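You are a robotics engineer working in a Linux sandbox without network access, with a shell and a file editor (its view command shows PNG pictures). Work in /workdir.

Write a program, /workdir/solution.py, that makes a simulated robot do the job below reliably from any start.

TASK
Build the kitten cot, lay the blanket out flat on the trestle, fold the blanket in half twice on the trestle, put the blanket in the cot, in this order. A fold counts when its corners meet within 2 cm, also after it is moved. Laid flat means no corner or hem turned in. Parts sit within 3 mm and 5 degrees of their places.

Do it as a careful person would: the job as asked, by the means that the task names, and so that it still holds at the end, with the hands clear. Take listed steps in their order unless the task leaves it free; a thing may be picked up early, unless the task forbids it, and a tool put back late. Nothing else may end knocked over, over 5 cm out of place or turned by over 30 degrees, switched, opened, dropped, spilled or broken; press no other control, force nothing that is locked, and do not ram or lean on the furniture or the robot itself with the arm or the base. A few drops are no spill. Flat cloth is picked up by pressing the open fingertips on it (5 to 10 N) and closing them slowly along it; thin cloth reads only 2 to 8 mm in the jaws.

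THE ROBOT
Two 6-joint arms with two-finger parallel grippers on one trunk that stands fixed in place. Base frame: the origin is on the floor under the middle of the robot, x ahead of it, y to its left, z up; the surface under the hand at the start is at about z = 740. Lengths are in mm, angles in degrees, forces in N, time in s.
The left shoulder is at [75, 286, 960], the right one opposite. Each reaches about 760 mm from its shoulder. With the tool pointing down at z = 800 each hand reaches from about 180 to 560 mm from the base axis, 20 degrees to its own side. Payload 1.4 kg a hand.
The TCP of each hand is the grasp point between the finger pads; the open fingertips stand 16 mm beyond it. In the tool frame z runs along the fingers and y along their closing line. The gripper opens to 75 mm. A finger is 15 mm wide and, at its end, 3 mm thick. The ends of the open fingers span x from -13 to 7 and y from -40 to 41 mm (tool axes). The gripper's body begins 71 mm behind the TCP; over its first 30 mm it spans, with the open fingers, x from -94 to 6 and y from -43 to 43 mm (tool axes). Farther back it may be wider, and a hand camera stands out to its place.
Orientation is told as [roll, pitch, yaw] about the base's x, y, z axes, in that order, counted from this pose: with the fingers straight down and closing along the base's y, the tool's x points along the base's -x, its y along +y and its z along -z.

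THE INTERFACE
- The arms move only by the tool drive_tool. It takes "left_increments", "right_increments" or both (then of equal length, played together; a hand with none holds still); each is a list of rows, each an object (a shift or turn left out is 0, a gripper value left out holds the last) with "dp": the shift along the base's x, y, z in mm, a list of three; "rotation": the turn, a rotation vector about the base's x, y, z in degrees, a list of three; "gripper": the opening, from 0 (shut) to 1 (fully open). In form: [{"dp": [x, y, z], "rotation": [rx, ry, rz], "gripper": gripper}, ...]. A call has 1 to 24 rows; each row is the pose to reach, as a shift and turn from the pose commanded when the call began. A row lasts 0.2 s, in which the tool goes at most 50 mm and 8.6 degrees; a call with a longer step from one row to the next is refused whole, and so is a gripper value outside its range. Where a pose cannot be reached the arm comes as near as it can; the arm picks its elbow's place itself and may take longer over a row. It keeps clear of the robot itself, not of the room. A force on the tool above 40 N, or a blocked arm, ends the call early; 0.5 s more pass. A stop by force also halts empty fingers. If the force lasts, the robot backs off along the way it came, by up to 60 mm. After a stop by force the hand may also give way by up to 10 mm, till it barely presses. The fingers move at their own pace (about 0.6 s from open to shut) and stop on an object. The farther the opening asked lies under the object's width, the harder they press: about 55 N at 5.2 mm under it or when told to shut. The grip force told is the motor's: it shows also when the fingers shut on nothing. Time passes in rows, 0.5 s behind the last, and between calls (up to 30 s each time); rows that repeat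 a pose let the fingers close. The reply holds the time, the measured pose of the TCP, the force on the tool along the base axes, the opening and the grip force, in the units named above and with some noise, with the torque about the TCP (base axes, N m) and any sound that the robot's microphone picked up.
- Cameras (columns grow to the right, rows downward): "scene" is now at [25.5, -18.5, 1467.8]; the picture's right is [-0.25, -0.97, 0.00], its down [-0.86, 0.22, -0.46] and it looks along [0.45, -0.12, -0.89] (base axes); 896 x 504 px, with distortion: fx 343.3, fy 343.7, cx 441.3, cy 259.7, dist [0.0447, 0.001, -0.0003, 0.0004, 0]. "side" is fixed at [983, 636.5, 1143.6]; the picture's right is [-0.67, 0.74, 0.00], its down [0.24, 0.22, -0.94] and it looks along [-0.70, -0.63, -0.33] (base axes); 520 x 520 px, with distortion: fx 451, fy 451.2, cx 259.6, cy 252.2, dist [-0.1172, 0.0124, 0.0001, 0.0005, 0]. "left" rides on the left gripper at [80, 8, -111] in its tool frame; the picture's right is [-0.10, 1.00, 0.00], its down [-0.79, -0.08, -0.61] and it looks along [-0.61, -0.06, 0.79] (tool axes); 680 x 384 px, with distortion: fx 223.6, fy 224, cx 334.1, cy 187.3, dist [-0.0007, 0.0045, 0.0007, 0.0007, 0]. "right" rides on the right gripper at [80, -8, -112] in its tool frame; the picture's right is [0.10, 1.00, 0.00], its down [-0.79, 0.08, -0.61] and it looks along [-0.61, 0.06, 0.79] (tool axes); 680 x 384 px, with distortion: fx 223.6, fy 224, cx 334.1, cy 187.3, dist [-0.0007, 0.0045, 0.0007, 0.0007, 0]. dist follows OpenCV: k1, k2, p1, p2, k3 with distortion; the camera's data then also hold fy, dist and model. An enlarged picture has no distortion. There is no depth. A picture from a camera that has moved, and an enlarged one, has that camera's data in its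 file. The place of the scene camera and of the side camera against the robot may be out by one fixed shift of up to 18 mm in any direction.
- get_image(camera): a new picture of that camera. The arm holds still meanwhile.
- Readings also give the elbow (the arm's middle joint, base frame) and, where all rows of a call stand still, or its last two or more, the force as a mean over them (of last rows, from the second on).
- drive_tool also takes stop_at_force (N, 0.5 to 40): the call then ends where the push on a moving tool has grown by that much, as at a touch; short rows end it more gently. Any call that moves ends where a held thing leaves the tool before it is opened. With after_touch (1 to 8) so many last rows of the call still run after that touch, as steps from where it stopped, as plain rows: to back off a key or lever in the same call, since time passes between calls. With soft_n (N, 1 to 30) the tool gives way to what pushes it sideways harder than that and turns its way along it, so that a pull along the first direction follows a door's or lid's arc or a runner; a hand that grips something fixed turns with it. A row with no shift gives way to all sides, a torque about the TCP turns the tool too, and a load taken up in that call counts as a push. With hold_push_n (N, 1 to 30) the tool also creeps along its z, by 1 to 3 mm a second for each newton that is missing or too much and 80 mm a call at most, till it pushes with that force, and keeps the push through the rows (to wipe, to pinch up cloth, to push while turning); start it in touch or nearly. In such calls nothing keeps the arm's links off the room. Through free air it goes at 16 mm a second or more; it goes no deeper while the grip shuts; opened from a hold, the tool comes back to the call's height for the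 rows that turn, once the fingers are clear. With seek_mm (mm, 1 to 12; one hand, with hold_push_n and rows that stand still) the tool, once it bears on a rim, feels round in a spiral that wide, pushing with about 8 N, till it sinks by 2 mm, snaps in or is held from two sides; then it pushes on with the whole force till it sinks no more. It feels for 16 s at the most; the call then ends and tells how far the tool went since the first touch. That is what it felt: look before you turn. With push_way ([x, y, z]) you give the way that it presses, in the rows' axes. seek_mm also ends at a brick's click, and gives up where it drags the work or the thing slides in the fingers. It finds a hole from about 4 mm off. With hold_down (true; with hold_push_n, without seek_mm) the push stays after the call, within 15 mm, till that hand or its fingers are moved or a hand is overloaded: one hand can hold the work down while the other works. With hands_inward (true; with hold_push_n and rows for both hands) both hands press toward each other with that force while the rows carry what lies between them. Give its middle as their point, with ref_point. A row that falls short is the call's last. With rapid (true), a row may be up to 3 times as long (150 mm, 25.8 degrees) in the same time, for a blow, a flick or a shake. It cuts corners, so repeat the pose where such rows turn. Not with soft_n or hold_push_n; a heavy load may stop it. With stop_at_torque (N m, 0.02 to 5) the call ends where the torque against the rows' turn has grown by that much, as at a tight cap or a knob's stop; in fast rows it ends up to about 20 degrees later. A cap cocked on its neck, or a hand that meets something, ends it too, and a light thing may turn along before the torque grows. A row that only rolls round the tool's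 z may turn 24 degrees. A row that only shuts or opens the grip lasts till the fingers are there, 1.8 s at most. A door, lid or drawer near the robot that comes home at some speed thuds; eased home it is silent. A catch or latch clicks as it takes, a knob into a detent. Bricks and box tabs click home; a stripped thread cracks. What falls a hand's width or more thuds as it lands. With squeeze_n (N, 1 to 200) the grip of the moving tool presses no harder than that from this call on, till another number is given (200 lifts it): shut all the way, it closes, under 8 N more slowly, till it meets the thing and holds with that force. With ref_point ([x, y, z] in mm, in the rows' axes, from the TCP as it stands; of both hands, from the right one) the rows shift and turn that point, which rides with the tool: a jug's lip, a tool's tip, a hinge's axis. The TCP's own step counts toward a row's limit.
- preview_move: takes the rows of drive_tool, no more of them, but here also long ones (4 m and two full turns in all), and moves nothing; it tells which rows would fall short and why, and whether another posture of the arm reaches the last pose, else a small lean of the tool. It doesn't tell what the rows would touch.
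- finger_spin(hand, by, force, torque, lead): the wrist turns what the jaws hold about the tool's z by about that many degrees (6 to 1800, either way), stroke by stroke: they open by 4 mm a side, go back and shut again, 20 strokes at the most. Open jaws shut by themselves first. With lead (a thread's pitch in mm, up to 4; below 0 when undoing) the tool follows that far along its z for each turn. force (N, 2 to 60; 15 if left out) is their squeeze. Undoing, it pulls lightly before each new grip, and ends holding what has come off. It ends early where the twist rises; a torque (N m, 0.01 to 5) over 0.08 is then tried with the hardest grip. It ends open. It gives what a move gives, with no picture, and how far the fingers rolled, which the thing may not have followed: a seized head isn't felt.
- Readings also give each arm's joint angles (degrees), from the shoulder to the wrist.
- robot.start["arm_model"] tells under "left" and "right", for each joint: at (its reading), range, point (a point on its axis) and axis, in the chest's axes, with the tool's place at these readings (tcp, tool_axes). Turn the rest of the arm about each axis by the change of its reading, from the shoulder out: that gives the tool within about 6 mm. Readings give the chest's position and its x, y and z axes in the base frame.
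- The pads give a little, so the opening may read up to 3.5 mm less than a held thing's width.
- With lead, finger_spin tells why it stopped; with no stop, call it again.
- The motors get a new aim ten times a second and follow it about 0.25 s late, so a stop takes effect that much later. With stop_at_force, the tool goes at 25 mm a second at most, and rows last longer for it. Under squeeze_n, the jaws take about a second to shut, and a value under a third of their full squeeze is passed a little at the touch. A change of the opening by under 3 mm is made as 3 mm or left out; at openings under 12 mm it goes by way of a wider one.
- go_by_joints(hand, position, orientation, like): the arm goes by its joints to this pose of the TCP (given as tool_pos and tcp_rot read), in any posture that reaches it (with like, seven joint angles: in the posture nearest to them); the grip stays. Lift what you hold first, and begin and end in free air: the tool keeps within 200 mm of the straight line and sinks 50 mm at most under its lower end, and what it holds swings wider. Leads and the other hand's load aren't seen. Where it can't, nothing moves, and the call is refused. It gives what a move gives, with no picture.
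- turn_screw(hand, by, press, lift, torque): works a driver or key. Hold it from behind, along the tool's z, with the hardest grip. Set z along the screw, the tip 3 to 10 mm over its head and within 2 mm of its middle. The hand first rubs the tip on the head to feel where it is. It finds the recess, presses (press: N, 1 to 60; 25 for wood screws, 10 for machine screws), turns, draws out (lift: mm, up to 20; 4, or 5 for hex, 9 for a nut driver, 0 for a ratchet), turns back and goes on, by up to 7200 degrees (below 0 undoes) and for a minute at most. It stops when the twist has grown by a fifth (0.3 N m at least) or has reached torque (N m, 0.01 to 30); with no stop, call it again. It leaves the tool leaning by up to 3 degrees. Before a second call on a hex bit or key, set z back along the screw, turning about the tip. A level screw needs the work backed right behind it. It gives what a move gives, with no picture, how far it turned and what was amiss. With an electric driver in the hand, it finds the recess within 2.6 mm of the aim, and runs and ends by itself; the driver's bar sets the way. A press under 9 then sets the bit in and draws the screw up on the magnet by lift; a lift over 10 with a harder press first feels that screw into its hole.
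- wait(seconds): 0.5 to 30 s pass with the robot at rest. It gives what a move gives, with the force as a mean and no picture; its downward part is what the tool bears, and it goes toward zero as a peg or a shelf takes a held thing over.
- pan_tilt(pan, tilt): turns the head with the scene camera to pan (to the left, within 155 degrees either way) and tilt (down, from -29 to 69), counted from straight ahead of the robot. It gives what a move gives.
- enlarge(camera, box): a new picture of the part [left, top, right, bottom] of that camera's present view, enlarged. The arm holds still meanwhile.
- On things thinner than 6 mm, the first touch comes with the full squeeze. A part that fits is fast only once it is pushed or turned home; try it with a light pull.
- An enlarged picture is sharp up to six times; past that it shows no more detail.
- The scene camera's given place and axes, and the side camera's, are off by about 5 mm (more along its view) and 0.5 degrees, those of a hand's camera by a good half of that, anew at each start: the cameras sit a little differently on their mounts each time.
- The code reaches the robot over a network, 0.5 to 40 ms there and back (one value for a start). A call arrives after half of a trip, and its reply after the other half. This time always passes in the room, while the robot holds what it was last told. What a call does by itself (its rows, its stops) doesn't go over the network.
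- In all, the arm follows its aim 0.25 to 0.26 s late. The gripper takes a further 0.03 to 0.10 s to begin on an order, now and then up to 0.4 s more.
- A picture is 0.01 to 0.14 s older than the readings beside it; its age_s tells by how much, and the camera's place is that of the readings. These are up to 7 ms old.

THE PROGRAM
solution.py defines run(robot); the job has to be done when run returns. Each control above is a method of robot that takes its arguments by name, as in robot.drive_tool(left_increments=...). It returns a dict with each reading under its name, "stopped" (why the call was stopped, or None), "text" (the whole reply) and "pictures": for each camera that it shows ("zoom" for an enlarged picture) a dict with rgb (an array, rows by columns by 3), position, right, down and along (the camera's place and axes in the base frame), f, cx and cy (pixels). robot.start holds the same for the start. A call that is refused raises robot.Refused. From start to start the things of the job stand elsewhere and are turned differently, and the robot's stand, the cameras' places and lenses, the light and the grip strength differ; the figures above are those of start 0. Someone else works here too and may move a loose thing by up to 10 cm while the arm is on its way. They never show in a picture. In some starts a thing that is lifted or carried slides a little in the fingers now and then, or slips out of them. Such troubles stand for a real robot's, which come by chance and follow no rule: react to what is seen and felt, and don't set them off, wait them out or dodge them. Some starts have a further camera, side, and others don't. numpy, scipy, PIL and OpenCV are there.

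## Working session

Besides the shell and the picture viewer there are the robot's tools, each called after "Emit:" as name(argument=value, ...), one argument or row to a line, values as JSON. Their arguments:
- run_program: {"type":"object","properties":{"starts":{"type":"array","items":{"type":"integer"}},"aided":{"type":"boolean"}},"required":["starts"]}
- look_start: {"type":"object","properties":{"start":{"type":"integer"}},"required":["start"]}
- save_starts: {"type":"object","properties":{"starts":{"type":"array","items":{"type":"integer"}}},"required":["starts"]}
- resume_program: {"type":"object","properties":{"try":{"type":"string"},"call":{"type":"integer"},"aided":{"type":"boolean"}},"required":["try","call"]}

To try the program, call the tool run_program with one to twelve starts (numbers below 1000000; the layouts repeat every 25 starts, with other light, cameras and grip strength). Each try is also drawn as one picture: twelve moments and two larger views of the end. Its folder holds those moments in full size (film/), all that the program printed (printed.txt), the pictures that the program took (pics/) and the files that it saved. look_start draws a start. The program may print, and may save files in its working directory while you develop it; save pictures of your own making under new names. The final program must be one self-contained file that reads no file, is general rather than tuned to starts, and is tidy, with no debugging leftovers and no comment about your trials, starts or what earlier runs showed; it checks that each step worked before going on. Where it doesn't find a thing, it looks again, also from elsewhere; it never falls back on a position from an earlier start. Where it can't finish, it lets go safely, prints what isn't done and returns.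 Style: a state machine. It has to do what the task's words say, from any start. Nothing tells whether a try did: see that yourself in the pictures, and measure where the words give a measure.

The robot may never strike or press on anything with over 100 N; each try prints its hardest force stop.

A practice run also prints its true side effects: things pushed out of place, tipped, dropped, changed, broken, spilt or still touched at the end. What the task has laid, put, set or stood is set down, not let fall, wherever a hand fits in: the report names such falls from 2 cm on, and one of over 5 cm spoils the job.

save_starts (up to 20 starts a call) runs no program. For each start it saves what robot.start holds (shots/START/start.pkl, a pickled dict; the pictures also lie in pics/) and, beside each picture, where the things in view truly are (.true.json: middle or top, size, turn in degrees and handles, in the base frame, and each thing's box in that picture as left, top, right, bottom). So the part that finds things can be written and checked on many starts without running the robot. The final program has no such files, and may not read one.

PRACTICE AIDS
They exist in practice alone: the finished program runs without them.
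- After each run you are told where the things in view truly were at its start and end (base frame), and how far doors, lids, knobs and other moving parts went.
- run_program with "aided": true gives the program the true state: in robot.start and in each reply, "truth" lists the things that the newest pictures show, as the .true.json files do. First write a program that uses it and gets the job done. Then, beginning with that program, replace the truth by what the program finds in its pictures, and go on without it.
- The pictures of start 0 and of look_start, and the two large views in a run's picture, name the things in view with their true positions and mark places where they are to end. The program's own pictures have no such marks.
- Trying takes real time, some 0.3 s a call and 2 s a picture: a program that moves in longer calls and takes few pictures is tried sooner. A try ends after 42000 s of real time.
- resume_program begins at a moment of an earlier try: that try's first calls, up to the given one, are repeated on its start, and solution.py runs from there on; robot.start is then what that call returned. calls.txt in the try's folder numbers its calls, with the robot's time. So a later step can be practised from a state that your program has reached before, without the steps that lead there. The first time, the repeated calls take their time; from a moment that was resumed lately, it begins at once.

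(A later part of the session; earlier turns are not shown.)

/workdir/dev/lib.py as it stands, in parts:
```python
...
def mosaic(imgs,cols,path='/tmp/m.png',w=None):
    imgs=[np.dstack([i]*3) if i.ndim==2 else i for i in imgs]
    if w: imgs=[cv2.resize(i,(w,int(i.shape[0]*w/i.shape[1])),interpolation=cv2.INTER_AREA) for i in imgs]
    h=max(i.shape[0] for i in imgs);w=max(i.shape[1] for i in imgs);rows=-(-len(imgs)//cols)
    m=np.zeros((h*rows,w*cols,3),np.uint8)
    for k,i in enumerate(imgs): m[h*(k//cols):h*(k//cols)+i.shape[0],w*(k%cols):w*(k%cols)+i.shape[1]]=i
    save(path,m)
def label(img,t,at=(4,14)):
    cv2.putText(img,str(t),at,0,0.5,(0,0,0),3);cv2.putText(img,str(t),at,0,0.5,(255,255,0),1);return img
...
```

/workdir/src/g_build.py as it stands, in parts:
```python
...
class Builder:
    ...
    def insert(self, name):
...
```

```bash
cd /workdir; cat dev/lib.py; cat dev/sol_batch.py dev/sol_queue.py; cat dev/sum.py
```

```text
import glob,json,os,sys,pickle,time
for _f in sorted(glob.glob('/workdir/src/*.py')):
    exec(compile(open(_f).read(),_f,'exec'))
from PIL import Image
np.set_printoptions(precision=1,suppress=True,linewidth=170)
def load(path):
    d=json.load(open(path[:-4]+'.json')); d['rgb']=np.array(Image.open(path).convert('RGB'))
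    p=Picture(d); p.path=path; return p
def save(path,img): Image.fromarray(np.asarray(img).astype(np.uint8)).save(path)
def mosaic(imgs,cols,path='/tmp/m.png',w=None):
    imgs=[np.dstack([i]*3) if i.ndim==2 else i for i in imgs]
    if w: imgs=[cv2.resize(i,(w,int(i.shape[0]*w/i.shape[1])),interpolation=cv2.INTER_AREA) for i in imgs]
    h=max(i.shape[0] for i in imgs);w=max(i.shape[1] for i in imgs);rows=-(-len(imgs)//cols)
    m=np.zeros((h*rows,w*cols,3),np.uint8)
    for k,i in enumerate(imgs): m[h*(k//cols):h*(k//cols)+i.shape[0],w*(k%cols):w*(k%cols)+i.shape[1]]=i
    save(path,m)
def label(img,t,at=(4,14)):
    cv2.putText(img,str(t),at,0,0.5,(0,0,0),3);cv2.putText(img,str(t),at,0,0.5,(255,255,0),1);return img
def truth(s):
    d={}
    for s2 in (s%25,s%25+25):
        for f in glob.glob(f'/workdir/shots/{s2}/pics/*.true.json'):
            for o in json.load(open(f))['things']: d[o['name']]=o
    return d
import re
def start_no(): return int(re.search(r'start(\d+)',os.getcwd()).group(1))
def log(*a):
    with open('log.txt','a') as f: print(*a,file=f)
class Spy:
    """dev wrapper: logs every call and keeps truth"""
    def __init__(s,robot):
        s._r=robot; s.start=robot.start; s.Refused=robot.Refused; s.T={o['name']:o for o in robot.start.get('truth',[])}; s.n=0; s.t0=time.time()
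        s.f=open('calls.pkl','wb'); SPY[0]=s; s.t=0; pickle.dump(robot.start,open('start.pkl','wb')); open('src.txt','w').write(''.join(open(f).read() for f in sorted(glob.glob('/workdir/src/*.py'))))
    def __getattr__(s,name):
        def call(**k):
            r=getattr(s._r,name)(**k); s.n+=1; s.t=r.get('t',s.t)
            s.T.update({o['name']:o for o in r.get('truth',[])})
            pickle.dump((s.n,name,k,{a:b for a,b in r.items() if a!='pictures'},time.time()-s.t0),s.f); s.f.flush()
            extra=[l for l in r['text'].split('\n') if not re.match(r'(t:|left_|right_|chest|head pan|taken|\S+ joints allow|[\d.]+ times|stops so far)',l)]
            if extra or r['stopped']: log('   #',s.n,name,r.get('t'),extra)
            return r
        return call
def box(c,size,yaw=0):
    return np.array([np.array(c)+turn(EZ,yaw)@(np.array(s)*size/2) for s in itertools.product((-1,1),repeat=3)])
def calls(d):
    out=[];f=open(d+'/calls.pkl','rb')
    try:
        while True: out.append(pickle.load(f))
    except Exception: return out
def pic(d):
    p=Picture.__new__(Picture); p.__dict__=dict(d); p.rgb=p.rgb.astype(np.float32); return p
def draw(p,parts,pose,img=None,col=(255,255,0),covers=()):
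    img=u8(p) if img is None else img
    for u in outline(p,parts,pose,covers)[1]: cv2.circle(img,tuple((u*16).astype(int)),12,col,-1,cv2.LINE_AA,4)
    return img

def u8(p): return np.clip(p.rgb,0,255).astype(np.uint8)
SPY=[None]; _k=[0]
def fmt(x):
    if isinstance(x,(float,np.floating)): return f'{x:.2f}'
    return str(x)
def trace(*a,show=None,img=None,outline=None,hands=(),board=None,pose=None,keep=None,quiet=False,grips=None,stage=None,job=None,peek=None,tuck=None):
    s=SPY[0]
    if quiet: return
    if s is None: print(*map(fmt,a)); return
    tag=''
    if keep is not None and KEEP[0]:
        pk=lambda p: {**p.__dict__,'rgb':u8(p)}
        pickle.dump(([pk(p) for p in keep[0]],*keep[1:],dict(s.T)),open(f'k{s.n:03d}.pkl','wb'))
    if board and s.T:
        if pose is None: s.get_image(camera='scene')
        if board in s.T:
            o=s.T[board]; c=s.T['kitten cot'] if 'kitten cot' in s.T else s.T['cot']; C=frame(turn(EZ,c['yaw']),at_height(c.get('centre',c.get('top')),740)); mid=(0,0,o['size'][2]/2)
            t=apply(inverse(C),o['centre'])
            if pose is None: a+=('TRUE',t-apply(SEATS[board],mid),wrap(o['yaw']-c['yaw']),o['tilt'])
            else: a+=('ERR',apply(pose,mid)-t,wrap(heading(pose[:3,0])-o['yaw']+c['yaw']))
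    if outline is not None:
        img=show_outline(outline,s.T); pickle.dump((s.n,outline.points,s.T.get('blanket')),open(f'o{s.n:03d}.pkl','wb'))
    if stage:
        c,f=stage; p=c.rig.close_up(np.array([e+turn(EZ,f.way)@v for e in f.ends.values() for v in block((50,-f.length/2-50),(-40,40),[0])]),0); C=np.array(s.T['blanket']['own_corners'],float); A=turn(EZ,f.way); tips={h:tip(c.rig.pose(h)) for h in HANDS}
        pickle.dump(({**p.__dict__,'rgb':u8(p)},C,f,tips,{h:c.rig.joints(h) for h in HANDS}),open(f's{s.n:03d}.pkl','wb')); i=lambda v:np.round(v).astype(int).tolist()
        for h in HANDS:
            near=C[np.abs((C-f.ends[h])@A[:,1])<90]; near=near[np.argsort(near[:,2])]
            a+=(h[0],'tip',i((tips[h]-f.ends[h])@A),'off',i((tips[h]-tip(c.rig.goal[h]))@A),'z',c.rig.goal[h][:3,2]@A,'C',i((near-f.ends[h])@A))
        img=cv2.resize(u8(p),(p.size[0]*400//p.size[1],400),interpolation=cv2.INTER_AREA)
    if job:
        j,st=job; c=j.cloth; tag={'FOLD_ONCE':'FLAT','FOLD_TWICE':'1','DRAW_COT_NEAR':'2','TIDY_UP':'COT','WITHDRAW':'COT'}.get(st.name)
        if tag and not j.setbacks[st]:
            try: fold_state(c,c.look() if tag=='COT' else j.outline,tag)
            except Exception as e: why(e)
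        tag=''; checkpoint(j.rig,j,st)
        if st.name in HALT or s.t>CAP[0] and st.name in('SPREAD','PASS_BOARD','FETCH_BOARD'): raise SystemError('halt')
    if peek and PEEK:
        c,nips=peek; rig=c.rig
        while rig.queue: rig._send({})
        h=PEEK[0]; n=nips[h]; PEEK[1].append(np.concatenate([cv2.resize(u8(rig.close_up(n.point+block((-45,55),(-65,65),[15]),0)),(360,280),interpolation=cv2.INTER_AREA),cv2.resize(np.asarray(s.enlarge(camera=h,box=[250,130,430,270])['pictures']['zoom']['rgb']).astype(np.uint8),(360,280))])); C=np.array(s.T['blanket']['own_corners'],float)[c.ids][[1,0,3,2]]; A=turn(EZ,n.closing)
        a=(a[0],rig.gap(h),'tips',((apply(rig.pose(h),TIP+np.outer((-.5,.5),EY)*rig.gap(h))-n.point)@A).round().astype(int).tolist(),'C',((C-n.point)@A).astype(int).tolist())
    if tuck:
        c=tuck; at=(tip(c.rig.pose('left'))+tip(c.rig.pose('right')))/2; at=at_height(at,(at[2]+760)/2); img=cv2.resize(u8(c.rig.close_up(at+block((-190,190),(-190,190),[0]),0)),(460,400),interpolation=cv2.INTER_AREA)
        if 'side' in s.start['pictures'] and VERBOSE[0]: img=np.concatenate([img,side_view(at,230,200,(460,400))])
        C=np.array(s.T['blanket']['own_corners'],float)[c.ids][[1,0,3,2]]; a+=((C-at_height(C[0],740)).astype(int).tolist(),'max',int(max(norm((p-q)[:2]) for p in C for q in C)),'span',c.span(),norm(tip(c.rig.goal['left'])-tip(c.rig.goal['right'])),[c.rig.gap(h) for h in HANDS])
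    if grips:
        rig,nips=grips; ims=[cv2.resize(np.asarray(s.enlarge(camera=h,box=[250,130,430,270])['pictures']['zoom']['rgb']).astype(np.uint8),(360,280)) for h in nips]; img=np.concatenate(ims,1)
        if 'blanket' in s.T:
            C=np.array(s.T['blanket']['own_corners'])
            for h,n in nips.items():
                d=C-tip(rig.pose(h)); d=d[np.argsort(norm(d))]; d=d[norm(d)<max(norm(d[0])+1,70)]; a+=('CORNER',(d@turn(EZ,n.closing+180*(n.back<0))).astype(int).tolist())
    if hands and VERBOSE[0]:
        ims=[np.asarray(s.get_image(camera=h)['pictures'][h]['rgb']).astype(np.uint8) for h in hands if h in s.start['pictures']]
        ims=[cv2.resize(i[120:384,190:490],(575,506),interpolation=cv2.INTER_CUBIC) if i.shape[0]==384 else cv2.resize(i,(506,506)) if i.shape[0]==520 else cv2.resize(i[:,150:750],(600,506)) for i in ims]
        img=np.concatenate(ims,1)
    if (outline is not None or hands) and 'blanket' in s.T: a=a+('TRUE',np.array(s.T['blanket']['own_corners']).astype(int).tolist(),s.T['blanket'].get('lies_open'))
    if show is not None or img is not None:
        _k[0]+=1; tag=f'd{_k[0]:03d}_{a[0]}.jpg'.replace(' ','_'); Image.fromarray(draw(*show) if img is None else img).save(tag,quality=88)
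    log(f'[{s.n} t={s.t} r={time.time()-s.t0:.0f}]',*map(fmt,a),tag)
def show_outline(o,T=None,marks=()):
    p=o.picture; im=u8(p)
    for u in p.pixels(o.points[::2]): cv2.circle(im,tuple((u*16).astype(int)),10,(255,255,0),-1,cv2.LINE_AA,4)
    for t in o.tips():
        u=p.pixels(t.point); cv2.circle(im,tuple(u.astype(int)),5,(0,255,255),1); label(im,f'{t.score:.2f}',tuple(p.pixels(t.point-22*toward(t.inward)).astype(int)-(14,-4)))
    if T is not None and 'blanket' in T:
        for i,c in enumerate(T['blanket']['own_corners']):
            u=p.pixels(c).astype(int); cv2.drawMarker(im,tuple(u),(255,255,255),cv2.MARKER_CROSS,12,1); cv2.putText(im,str(i),tuple(u+(5,-5)),0,0.7,(255,255,255),2)
    for m in marks: cv2.drawMarker(im,tuple(p.pixels(m).astype(int)),(0,0,255),cv2.MARKER_TILTED_CROSS,10,2)
    return im

VERBOSE=[True]; KEEP=[False]
import traceback
def guard(f):
    def run(robot):
        try: f(Spy(robot))
        except Exception as e:
            tb=traceback.extract_tb(e.__traceback__); log('EXC',repr(e)[:300],[(t.name,t.lineno) for t in tb[1:]])
    return run
class Ideal:
    """offline robot: goes exactly where told"""
    class Refused(Exception): pass
    def __init__(s,pan=-4):
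        s.P={h:rest_pose(h,2) for h in HANDS}; s.G={h:75. for h in HANDS}; s.t=0; s.rows=[]
        a=turn(EZ,pan)@turn(EY,55)
        s.start=s.r(); s.start['pictures']={'scene':dict(rgb=np.zeros((504,896,3)),position=[27,-3,1468],right=-a[:,1],down=-a[:,2],along=a[:,0],f=343,cx=448,cy=252)}
        for h in HANDS:
            R=s.P[h][:3,:3]; sd=SIDE[h]; s.start['pictures'][h]=dict(rgb=np.zeros((384,680,3)),position=apply(s.P[h],(80,8*sd,-111)),right=R@[-.1*sd,1,0],down=R@[-.79,-.08*sd,-.61],along=R@[-.61,-.06*sd,.79],f=224,cx=340,cy=192)
    def r(s):
        d={'stopped':None,'t':s.t,'text':''}
        for h in HANDS:
            d[h+'_tool_pos']=s.P[h][:3,3].copy(); d[h+'_tcp_rot']=Rotation.from_matrix(s.P[h][:3,:3]@DOWN).as_euler('xyz',True); d[h+'_finger_gap']=max(s.G[h],8); d[h+'_contact_force']=[0,0,0]
        return d
    def drive_tool(s,**k):
        for h in HANDS:
            if h+'_increments' in k:
                rows=k[h+'_increments']; P=s.P[h]; n=len(rows)
                for row in rows:
                    s.P[h]=frame(turn(row.get('rotation',[0,0,0]))@P[:3,:3],P[:3,3]+row['dp']); s.G[h]=row.get('gripper',s.G[h]/75)*75; s.rows.append((h,s.P[h]))
        s.t+=0.2*n+0.5
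        return s.r()
def offline(s):
    L=pickle.load(open('/workdir/dev/layouts.pkl','rb'))[s]
    g=Rig(Ideal(heading(L['table'][:3,0])-4)); sc=Scene(g)
    sc.table,sc.table_size,sc.cot,sc.rack,sc.leaflet=L['table'],np.array([740.,1380]),L['cot'],L['rack'],L['leaflet']
    sc.boards={n:sc.rack@RACK_SLOT[n] for n in BOARDS}; sc.expect_blanket(truth(s)['blanket']['corners'])
    return g,sc
def sub(f,a,b):
    f='/workdir/src/'+[x for x in os.listdir('/workdir/src') if x.startswith(f)][0]; s=open(f).read(); assert s.count(a)==1,(f,s.count(a),a); open(f,'w').write(s.replace(a,b))
def prepared(robot):
    """dev: survey, cached per start number"""
    g=Rig(robot); sc=Scene(g); f=f'/workdir/dev/cache/{start_no()}.pkl'
    if os.path.exists(f):
        d=pickle.load(open(f,'rb')); sc.__dict__.update(d['scene']); g.gains,g.correction=d['gains'],d['correction']
        for h in HANDS: g.calibration[h]=Calibration(h,d['cal'][h]); g.goal[h]=g.pose(h)
        g.reading=robot.pan_tilt(pan=d['pan'],tilt=55); sc.rest(which=2); g.look()
    else:
        sc.survey(); pan=[c[2]['pan'] for c in calls('.') if c[1]=='pan_tilt'][-1]
        pickle.dump(dict(scene={k:v for k,v in sc.__dict__.items() if k!='rig'},gains=g.gains,correction=g.correction,cal={h:g.calibration[h].values for h in HANDS},pan=pan),open(f,'wb'))
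    return g,sc
def cut(f,a,b,new):
    f='/workdir/src/'+[x for x in os.listdir('/workdir/src') if x.startswith(f)][0]; s=open(f).read(); i=s.index(a); j=s.index(b,i) if b else len(s); open(f,'w').write(s[:i]+new+s[j:])

class Replay:
    """feeds a recorded try back to the program"""
    class Refused(Exception): pass
    def __init__(s,d,start):
        s.C=calls(d); s.files=sorted(f for f in glob.glob(d+'/pics/*.png') if not os.path.basename(f).startswith('000')); s.n=0; s.T={}
        s.files.sort(key=lambda f:int(os.path.basename(f).split('_')[0]))
        f=d+'/start.pkl'
        s.start=pickle.load(open(f if os.path.exists(f) else f'/workdir/shots/{start}/start.pkl','rb'))
    def __getattr__(s,name):
        def call(**k):
            if s.n>=len(s.C): raise EOFError
            c=s.C[s.n]; s.n+=1; assert c[1]==name,(s.n,c[1],name)
            r=dict(c[3]); s.T.update({o['name']:o for o in r.get('truth',[])})
            if name in ('enlarge','get_image'):
                f=s.files.pop(0); d=json.load(open(f[:-4]+'.json')); d['rgb']=np.array(Image.open(f).convert('RGB'))
                r['pictures']={'zoom' if name=='enlarge' else k['camera']:d}
            return r
        return call
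def checkpoint(g,*objs):
    r=g.robot; g.robot=None; rd=g.reading; g.reading={a:b for a,b in rd.items() if a!='pictures'}
    pickle.dump((g,)+objs,open(f'cp{r.n}.pkl','wb')); g.robot=r; log('checkpoint',r.n)
def restore(robot,path):
    o=pickle.load(open(path,'rb')); o[0].robot=robot; robot.start['pictures']={'scene':0,'left':0,'right':0,**pickle.load(open(os.path.dirname(path)+'/start.pkl','rb'))['pictures']}; return o

def why(e): log('TROUBLE',str(e)[:150],[(t.name,t.lineno) for t in traceback.extract_tb(e.__traceback__)[1:]])

VARY={}; _rng=np.random.default_rng(os.getpid())
def vary():
    for k,v in VARY.items(): P[k]=v[_rng.integers(len(v))]
def film(c,hand='right'):
    t=tip(c.rig.pose(hand)); m=(t+at_height(SPY[0].T['blanket']['centre'] if t[2]>1100 and t[1]>-250 else c.scene.cot[:3,3],770))/2
    p=c.rig.close_up(m+block((-190,190),(-190,190),[0]),0); return cv2.resize(u8(p),(p.size[0]*270//p.size[1],270),interpolation=cv2.INTER_AREA)

HALT=[]; PEEK=[]; CAP=[1e9]
def side_view(at,w=170,h=80,size=(640,300)):
    s=SPY[0]; p=Picture(pickle.load(open(f'/workdir/shots/{start_no()}/start.pkl','rb'))['pictures']['side']); u=p.pixels(at); k=np.array([w,h])*p.focal[0]/norm(p.eye-at)
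    return cv2.resize(np.asarray(s.enlarge(camera='side',box=[int(v) for v in np.clip(np.r_[u-k,u+k],0,520)])['pictures']['zoom']['rgb']).astype(np.uint8),size,interpolation=cv2.INTER_AREA)
def sheet(ims,cols=3):
    ims=ims+[ims[0]*0]*(-len(ims)%cols); trace('scoop',img=np.concatenate([np.concatenate(ims[i:i+cols],1) for i in range(0,len(ims),cols)],0))
def pop():
    L=open('/workdir/dev/queue.txt').read().strip().split('\n'); open('/workdir/dev/queue.txt','w').write('\n'.join(L[1:])); log('BEGIN',time.ctime(),L[0]); return L[0]
def fold_state(c,o,tag):
    """offsets from the bottom corner: along the long side outward, across outward, height"""
    C=np.array(SPY[0].T['blanket']['own_corners'],float); way=c.way() if tag!='COT' else heading(c.scene.cot[:3,0]); R=rectangle(o,way); sides=norm(np.roll(R,-1,0)-R).astype(int)
    u=unit(R[1]+R[0]-R[2]-R[3]); A=np.array([u,np.cross(EZ,u),EZ]).T; rel=lambda i,j:((C[c.ids[i]]-at_height(C[c.ids[j]],740))@A).round().astype(int).tolist()
    if tag=='FLAT': c.ids=[int(np.argmin(norm(C-r))) for r in R]; D=(C[c.ids]-R)[:,:2]; log('FOLD0',sides,norm(D-np.median(D,0)).astype(int),C[c.ids,2].astype(int)-740,SPY[0].T['blanket']['lies_open']); return R
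    if tag=='1': log('FOLD1',sides,'A',rel(3,2),'B',rel(0,1))
    else: log('FOLD'+tag,sides,rel(0,1),rel(3,1),rel(2,1),'max',int(max(norm((a-b)[:2]) for a in C for b in C)))
    ps=[c.rig.close_up(R[k]+block((-75,45),(-60,60),[10])+(0,15*s,0),0) for k,s in ((1,1),(2,-1))[:1+(tag=='1')]] if tag!='COT' else [c.rig.close_up(C.mean(0)+block((-60,60),(-60,60),[0]),0)]
    pickle.dump((tag,[{**p.__dict__,'rgb':u8(p)} for p in [o.picture]+ps],R,C[c.ids]),open(f'z{SPY[0].n:03d}.pkl','wb')); trace('zoom',img=np.concatenate([cv2.resize(u8(p),(500,500),interpolation=cv2.INTER_AREA) for p in ps],1))
    return R
def whole(robot,first='FETCH_BOARD'):
    g,sc=prepared(robot); j=Job(robot); j.rig,j.scene,j.homes=g,sc,dict(cot=sc.cot,rack=sc.rack,leaflet=sc.leaflet); j.builder,j.cloth=Builder(g,sc),Cloth(g,sc); j.spreader,j.folder=Spreader(j.cloth),Folder(j.cloth)
    if first=='MAKE_ROOM': no_build()
    j.run(State[first]); return j
def again(robot,run,call):
    g,j,st=restore(robot,f'/workdir/runs/{run}_start{start_no()}/cp{call}.pkl'); j.begun[st]-=1; return j,st
class _Old(pickle.Unpickler):
    def find_class(s,m,n): return (lambda v:next(x for x in State if x.task==v[0])) if n=='State' else super().find_class(m,n)
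def again(robot,run,call):
    d=f'/workdir/runs/{run}_start{start_no()}'; g,j,st=_Old(open(f'{d}/cp{call}.pkl','rb')).load(); g.robot=robot; robot.t=g.reading['t']; robot.n=call; open('start.pkl','wb').write(open(d+'/start.pkl','rb').read())
    robot.start['pictures']={'scene':0,'left':0,'right':0,**pickle.load(open(d+'/start.pkl','rb'))['pictures']}
    j.begun={**dict.fromkeys(State,0),**j.begun}; j.setbacks={**dict.fromkeys(State,0),**j.setbacks}; j.begun[st]-=1
    if not isinstance(j.setbacks,dict): j.setbacks=dict.fromkeys(State,0); j.due=st; j.spreader.shortfall=15.
    return j,st
def try_tuck(robot,run,call,see=True,whole=False,**k):
    j,st=again(robot,run,call); [(Q if a in Q and not a.startswith('P') else P).update({a.lstrip('P'):b}) for a,b in k.items()]; c=j.cloth
    if see: PEEK[:]=['right',[]]
    if not whole:
        def stop(*a,**k): raise SystemError('halt')
        c.carry=stop
    try: j.tuck_in(); j.scene.rest(which=2); fold_state(c,c.look(),'COT')
    finally:
        if see: sheet(PEEK[1],5)

def no_build():
    global RIBS,RIB_GRASPS
    RIBS,RIB_GRASPS=12.,RACK_SLOT['footboard']@shift(0,0,50)@frame(turn(EX,12))@plate_grasps([0],[0],range(-50,51,10))@shift(-TIP)
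    def f(sc): sc.boards={n:sc.rack@RACK_SLOT[n] for n in BOARDS}
    Scene.find_empty_rack=f
import sys; sys.path.insert(0,'/workdir/dev')
from lib import *
@guard
def run(robot):
    VERBOSE[0]=False; CAP[0]=600; whole(robot); log('END')
import sys; sys.path.insert(0,'/workdir/dev')
from exp import *
@guard
def run(robot):
    VERBOSE[0]=False; exec(pop(),{**globals(),'robot':robot}); log('END')
import sys,glob,re
short={'FETCH_BOARD':'f','PASS_BOARD':'p','INSERT_BOARD':'i','CHECK_BOARD':'c','MAKE_ROOM':'R','SPREAD':'S','FOLD_ONCE':'1','FOLD_TWICE':'2','TUCK_IN':'T','WITHDRAW':'W','INSPECT':''}
for d in sorted(glob.glob(f'/workdir/runs/{sys.argv[1]}_start*'),key=lambda d:int(d.split('start')[1])):
    L=open(d+'/log.txt').read().split('\n'); seq=''; more=[]; t=0
    for l in L:
        m=re.search(r't=([\d.]+) r=\d+\] STATE (\w+)',l)
        if m: t=int(float(m[1])); seq+=short.get(m[2],'('+m[2].lower()+')')+(f'@{t} ' if m[2] in('MAKE_ROOM','FOLD_ONCE') else '')
        if l.startswith(('TROUBLE','EXC')): seq+='!'; more.append(re.sub(r"[()' ]",'',l[l.find('[('):]).replace('run,','').join([l[8:l.find('[(')][:75]+' ',''])[:190])
        if l.startswith('FOLD'): more.append(l.replace(', ',','))
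    print(d.split('start')[1],seq,t)
    if len(sys.argv)>2: more=[m for m in more if re.search(sys.argv[2],m)]
    for m in more: print('     ',m)
```

```bash
cd /workdir; ls runs/074_start0 | head -100 | tr '\n' ' '; echo; sed -n '/STATE FOLD_TWICE/,$p' runs/074_start0/printed.txt | cut -c1-220
```

```text
calls.pkl calls.txt cp126.pkl cp130.pkl cp153.pkl cp154.pkl cp20.pkl cp208.pkl cp212.pkl cp226.pkl cp228.pkl cp247.pkl cp249.pkl cp267.pkl cp271.pkl cp289.pkl cp292.pkl cp3.pkl cp30.pkl cp355.pkl cp366.pkl cp368.pkl cp389.pkl cp405.pkl cp408.pkl cp411.pkl cp64.pkl cp68.pkl cp83.pkl cp92.pkl d001_board.jpg d002_board.jpg d003_board.jpg d004_board.jpg d005_board.jpg d006_board.jpg d007_board.jpg d008_board.jpg d009_board.jpg d010_board.jpg d011_board.jpg d012_board.jpg d013_board.jpg d014_board.jpg d015_board.jpg d016_board.jpg d017_board.jpg d018_board.jpg d019_board.jpg d020_board.jpg d021_board.jpg d022_board.jpg d023_blanket.jpg d024_pinched.jpg d025_blanket.jpg d026_pinched.jpg d027_blanket.jpg d028_pinched.jpg d029_blanket.jpg d030_blanket.jpg d031_blanket.jpg d032_blanket.jpg d033_pinched.jpg d034_blanket.jpg d035_blanket.jpg d036_pinched.jpg d037_blanket.jpg d038_blanket.jpg d039_blanket.jpg d040_pinched.jpg d041_blanket.jpg d042_stage.jpg d043_stage.jpg d044_stage.jpg d045_stage.jpg d046_blanket.jpg d047_zoom.jpg d048_pinched.jpg d049_blanket.jpg d050_stage.jpg d051_stage.jpg d052_stage.jpg d053_stage.jpg d054_blanket.jpg d055_zoom.jpg d056_blanket.jpg d057_pinched.jpg d058_taken.jpg d059_over.jpg d060_laid.jpg d061_blanket.jpg d062_zoom.jpg film film.png log.txt o154.pkl o166.pkl o181.pkl o195.pkl o201.pkl 
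```

```bash
cd /workdir; sed -n '/STATE FOLD_TWICE/,$p' runs/074_start0/log.txt | cut -c1-330 | grep -v checkpoint
```

```text
[271 t=485.1 r=1462] STATE FOLD_TWICE 
[271 t=485.1 r=1465] fold {'left': 1, 'right': -1} {'left': array([472.7, -51. , 740. ]), 'right': array([272.6, -46.7, 740. ])} 
[274 t=499.9 r=1481] pressed [(array([-3.1,  1.6, -5.2]), array([ 0. , -0.2, -1. ])), (array([-0.7, -0.9,  0.9]), array([ 0.2,  0.5, -0.9]))] 
[278 t=504.9 r=1516] pinched [('l', 3.4, array([-4,  0, 42])), ('r', 4.0, array([-1, -1, 37]))] CORNER [[2, -8, 6], [-4, 11, 13]] CORNER [[77, 87, 11]] d048_pinched.jpg
[280 t=510.6 r=1550] blanket 0.12 TRUE [[444, 274, 1000], [421, 273, 993], [433, -22, 743], [449, -28, 755]] 0.31 d049_blanket.jpg
[280 t=510.6 r=1550] moves {'right': array([-11.4,  11.5,   0. ])} 
[282 t=513.1 r=1565] stage l tip [-265, -27, 243] off [-2, -11, -2] z [ 0.3  0.1 -1. ] C [[-19, -28, 3], [-13, -12, 15], [-267, -42, 253], [-262, -19, 259]] r tip [-264, 27, 244] off [-1, 11, -1] z [-0.7  0.4 -0.6] C [] d050_stage.jpg
[284 t=516.7 r=1583] stage l tip [-114, -22, 129] off [-2, -6, -1] z [ 0.6 -0.2 -0.7] C [[-19, -28, 3], [-13, -11, 15], [-119, -13, 133], [-116, -37, 138]] r tip [-121, 29, 140] off [-9, 13, 10] z [-0.4  0.1 -0.9] C [] d051_stage.jpg
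[286 t=520.1 r=1607] stage l tip [-30, -26, 24] off [0, -10, 1] z [ 0.5 -0.3 -0.8] C [[-12, -35, 2], [-8, -17, 13], [-47, -25, 22], [-28, -38, 35]] r tip [-41, 33, 33] off [-11, 17, 10] z [-0.4 -0.2 -0.9] C [] d052_stage.jpg
[288 t=521.0 r=1615] stage l tip [-30, -24, 23] off [0, -8, 0] z [ 0.5 -0.3 -0.8] C [[-12, -34, 2], [-8, -16, 12], [-47, -24, 22], [-26, -37, 34]] r tip [-38, 32, 30] off [-8, 16, 7] z [-0.4 -0.2 -0.9] C [] d053_stage.jpg
[289 t=524.5 r=1631] STATE INSPECT 
[291 t=527.3 r=1633] blanket 0.26 TRUE [[417, -62, 751], [410, -48, 763], [417, -37, 743], [432, -44, 756]] 0.25 d054_blanket.jpg
[291 t=527.3 r=1633] misfit [208.4 284.6 202.5 229.8] 16.12 [ 0.5 24.3  2.8  7.3] 
FOLD2 [208 284 202 229] [8, 14, 16] [25, -2, 11] [10, -8, 23] max 25
[292 t=527.3 r=1634] zoom d055_zoom.jpg
[292 t=527.3 r=1634] STATE DRAW_COT_NEAR 
[293 t=527.3 r=1635] cot [ 391.  -465.6  740. ] -88.86 0.96 
[293 t=527.3 r=1635] astray 458.20 
[293 t=527.3 r=1637] drag right 12.87 [ 269.9 -326.5  790. ] [-0.2 -0.  -1. ] to [ 458.6 -306.7  740. ] -124.17 
[295 t=533.0 r=1641] cot [ 390.9 -465.6  740. ] -88.87 0.98 
[297 t=536.2 r=1644] took right 11.80 [-0.7 -2.4 -0.5] 
[304 t=547.0 r=1665] cot [ 407.  -452.4  740. ] -89.00 0.07 
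[306 t=547.0 r=1668] cot [ 501.2 -347.8  740. ] -125.89 0.64 
[306 t=547.0 r=1668] astray 290.32 
[306 t=547.0 r=1669] drag right 2.48 [ 512.4 -530.6  790. ] [ 0.5 -0.4 -0.8] to [ 387.1 -287.   740. ] -161.00 
[308 t=551.6 r=1672] cot [ 505.6 -341.5  740. ] -125.68 0.60 
[309 t=551.6 r=1673] cot [ 505.7 -341.5  740. ] -125.67 0.60 
[309 t=551.6 r=1673] astray 293.96 
[309 t=551.6 r=1674] drag right 2.78 [ 517.6 -524.2  790. ] [ 0.5 -0.4 -0.8] to [ 383.7 -314.9  740. ] -160.62 
[311 t=553.6 r=1676] cot [ 505.8 -341.5  740. ] -125.64 0.58 
[315 t=558.3 r=1682] took right 24.00 [-1.   4.8  0.1] 
[317 t=560.4 r=1685] cot [ 531.8 -358.   740. ] -122.20 0.51 
[317 t=560.4 r=1685] astray 334.60 
[317 t=560.4 r=1686] drag right 0.85 [ 556.4 -540.8  790. ] [ 0.5 -0.3 -0.8] to [ 385.1 -294.6  740. ] -167.17 
[319 t=562.7 r=1689] cot [ 525.6 -354.3  740. ] -122.22 0.55 
[320 t=562.7 r=1689] cot [ 525.6 -354.2  740. ] -122.21 0.56 
[320 t=562.7 r=1689] astray 327.62 
[320 t=562.7 r=1690] drag right 1.69 [ 537.7 -529.1  790. ] [ 0.4 -0.3 -0.9] to [ 376.1 -306.1  740. ] -164.59 
[322 t=565.4 r=1693] cot [ 525.4 -354.3  740. ] -122.23 0.57 
[326 t=570.0 r=1699] took right 24.00 [-6.7  5.7 -1.5] 
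[328 t=572.1 r=1702] cot [ 553.2 -367.3  740.1] -117.73 0.49 
[330 t=572.1 r=1705] cot [ 487.4 -332.5  740. ] -118.25 0.77 
[330 t=572.1 r=1705] astray 298.78 
[330 t=572.1 r=1706] drag right 8.85 [ 522.4 -512.   790. ] [ 0.6 -0.3 -0.8] to [ 417.3 -317.6  740. ] -137.54 
[332 t=575.9 r=1709] cot [ 487.4 -332.4  740. ] -118.25 0.96 
[335 t=579.8 r=1712] took right 11.80 [-0.8 -1.8  0.9] 
[339 t=586.2 r=1723] cot [ 459.6 -361.6  740. ] -138.05 0.60 
[339 t=586.2 r=1723] astray 215.11 
[339 t=586.2 r=1725] drag right 2.02 [ 401.6 -508.7  790. ] [ 0.1 -0.1 -1. ] to [ 373.  -304.2  740. ] -162.99 
[341 t=589.5 r=1728] cot [ 458.7 -361.3  740. ] -137.03 0.64 
[345 t=594.7 r=1733] took right 13.00 [-8.6  8.5  4.9] 
[351 t=604.8 r=1750] cot [ 433.8 -348.7  740. ] -145.64 0.07 
[353 t=604.8 r=1753] cot [ 369.2 -278.9  740. ] -163.15 0.77 
TROUBLE the cot does not go where it is to be [('draw_cot_near', 174), ('steer_cot', 155)]
[355 t=609.6 r=1756] STATE DRAW_COT_NEAR 
[356 t=609.6 r=1757] cot [ 369.  -278.9  740. ] -163.14 0.97 
[356 t=609.6 r=1757] astray 40.16 
[356 t=609.6 r=1758] drag right 0.63 [ 466.7 -113.5  790. ] [-0.1  0.2 -1. ] to [ 389.2 -281.1  740. ] -168.37 
[358 t=614.0 r=1762] cot [ 369. -279.  740.] -163.04 0.97 
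[361 t=617.9 r=1765] took right 11.80 [ 0.3 -0.6  1.8] 
[366 t=623.4 r=1774] cot [ 387.9 -278.9  740. ] -167.71 0.97 
[366 t=623.4 r=1774] astray 14.20 
[366 t=623.4 r=1774] STATE INSPECT 
[368 t=625.1 r=1776] blanket 0.26 TRUE [[417, -62, 751], [410, -48, 763], [417, -37, 743], [432, -44, 756]] 0.25 d056_blanket.jpg
[368 t=625.1 r=1776] misfit [208.3 287.8 202.3 233.3] 16.53 [ 0.7 26.3  2.6  7.3] 
[368 t=625.1 r=1776] STATE TUCK_IN 
[371 t=637.2 r=1790] pressed [(array([ 0.5, -2.5,  1.3]), array([ 0.1,  0.1, -1. ])), (array([-3. , -1. , -4.3]), array([-0. ,  0.1, -1. ]))] 
[375 t=640.9 r=1817] pinched [('l', 7.9, array([-11,  -9,  43])), ('r', 4.0, array([-10,  10,  39]))] CORNER [[-169, 111, -5], [-168, 106, -40]] CORNER [[-14, -8, -1], [2, -5, 28], [0, -18, 29], [-19, -9, -36]] d057_pinched.jpg
[376 t=640.9 r=1818] taken [[0, 0, 3], [-3, -4, 38], [-14, -18, 68], [-21, -7, 69]] max 22 span 218.27 216.52 [7.9, 4.0] d058_taken.jpg
[380 t=652.7 r=1891] over [[0, 0, 31], [-18, -75, 39], [-49, -244, 233], [-53, -231, 231]] max 248 span 208.31 207.85 [7.6, 3.3] d059_over.jpg
[382 t=657.5 r=1923] laid [[0, 0, 31], [-18, -75, 36], [78, -211, 67], [74, -197, 63]] max 224 span 208.30 207.85 [7.6, 3.3] d060_laid.jpg
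[388 t=670.8 r=1962] blanket 0.24 TRUE [[481, -369, 783], [477, -352, 781], [388, -145, 771], [372, -220, 776]] 0.23 d061_blanket.jpg
FOLDCOT [166 275 200 241] [-72, 27, 36] [-236, -58, 43] [-218, -56, 41] max 242
[389 t=670.8 r=1962] zoom d062_zoom.jpg
[389 t=670.8 r=1962] STATE TIDY_UP 
[390 t=670.8 r=1963] cot [ 387.9 -278.5  740.1] -167.69 0.96 
[390 t=670.8 r=1963] astray 416.11 
[390 t=670.8 r=1964] drag right 9.34 [ 251.8 -318.5  790. ] [ 0.  -0.2 -1. ] to [ 521.2 -462.   740.1] -117.97 
[393 t=678.4 r=1970] cot [ 387.9 -278.5  740.1] -167.66 0.95 
[395 t=681.8 r=1976] took right 11.80 [-0.5  0.  -0.5] 
[402 t=694.8 r=2044] cot [ 384.5 -299.   740.1] -164.27 0.08 
[404 t=694.8 r=2046] cot [767.3 390.1 740. ] -140.92 0.12 
TROUBLE the cot is not in sight [('tidy_up', 186), ('steer_cot', 154), ('drag_cot', 188), ('find_cot', 254)]
[405 t=697.5 r=2048] STATE TIDY_UP 
[406 t=697.5 r=2049] cot [ 382.4 -298.2  740.1] -163.75 0.08 
[408 t=697.5 r=2051] cot [735.5 421.7 740. ] -134.68 0.06 
TROUBLE the cot is not in sight [('tidy_up', 185), ('find_cot', 254)]
[408 t=697.5 r=2051] STATE TIDY_UP 
[409 t=697.5 r=2052] cot [ 388.3 -300.3  740.1] -165.30 0.08 
[411 t=697.5 r=2055] cot [738.8 418.3 740. ] -140.59 0.07 
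TROUBLE the cot is not in sight [('tidy_up', 185), ('find_cot', 254)]
[411 t=697.5 r=2055] STATE TIDY_UP 
[412 t=697.5 r=2056] cot [ 386.6 -299.6  740.1] -164.88 0.08 
[414 t=697.5 r=2058] cot [736.4 418.5 740. ] -139.90 0.06 
TROUBLE the cot is not in sight [('tidy_up', 185), ('find_cot', 254)]
END
```

```bash
cd /workdir; python3 - <<'E'
import sys; sys.path.insert(0,'dev')
from lib import *
ims=[label(np.array(Image.open(f).convert('RGB').resize((480,400))),os.path.basename(f)) for f in sorted(glob.glob('runs/074_start0/d0[56]*.jpg'))[4:]]
mosaic(ims,3)
E
```

```text
(no output)
```

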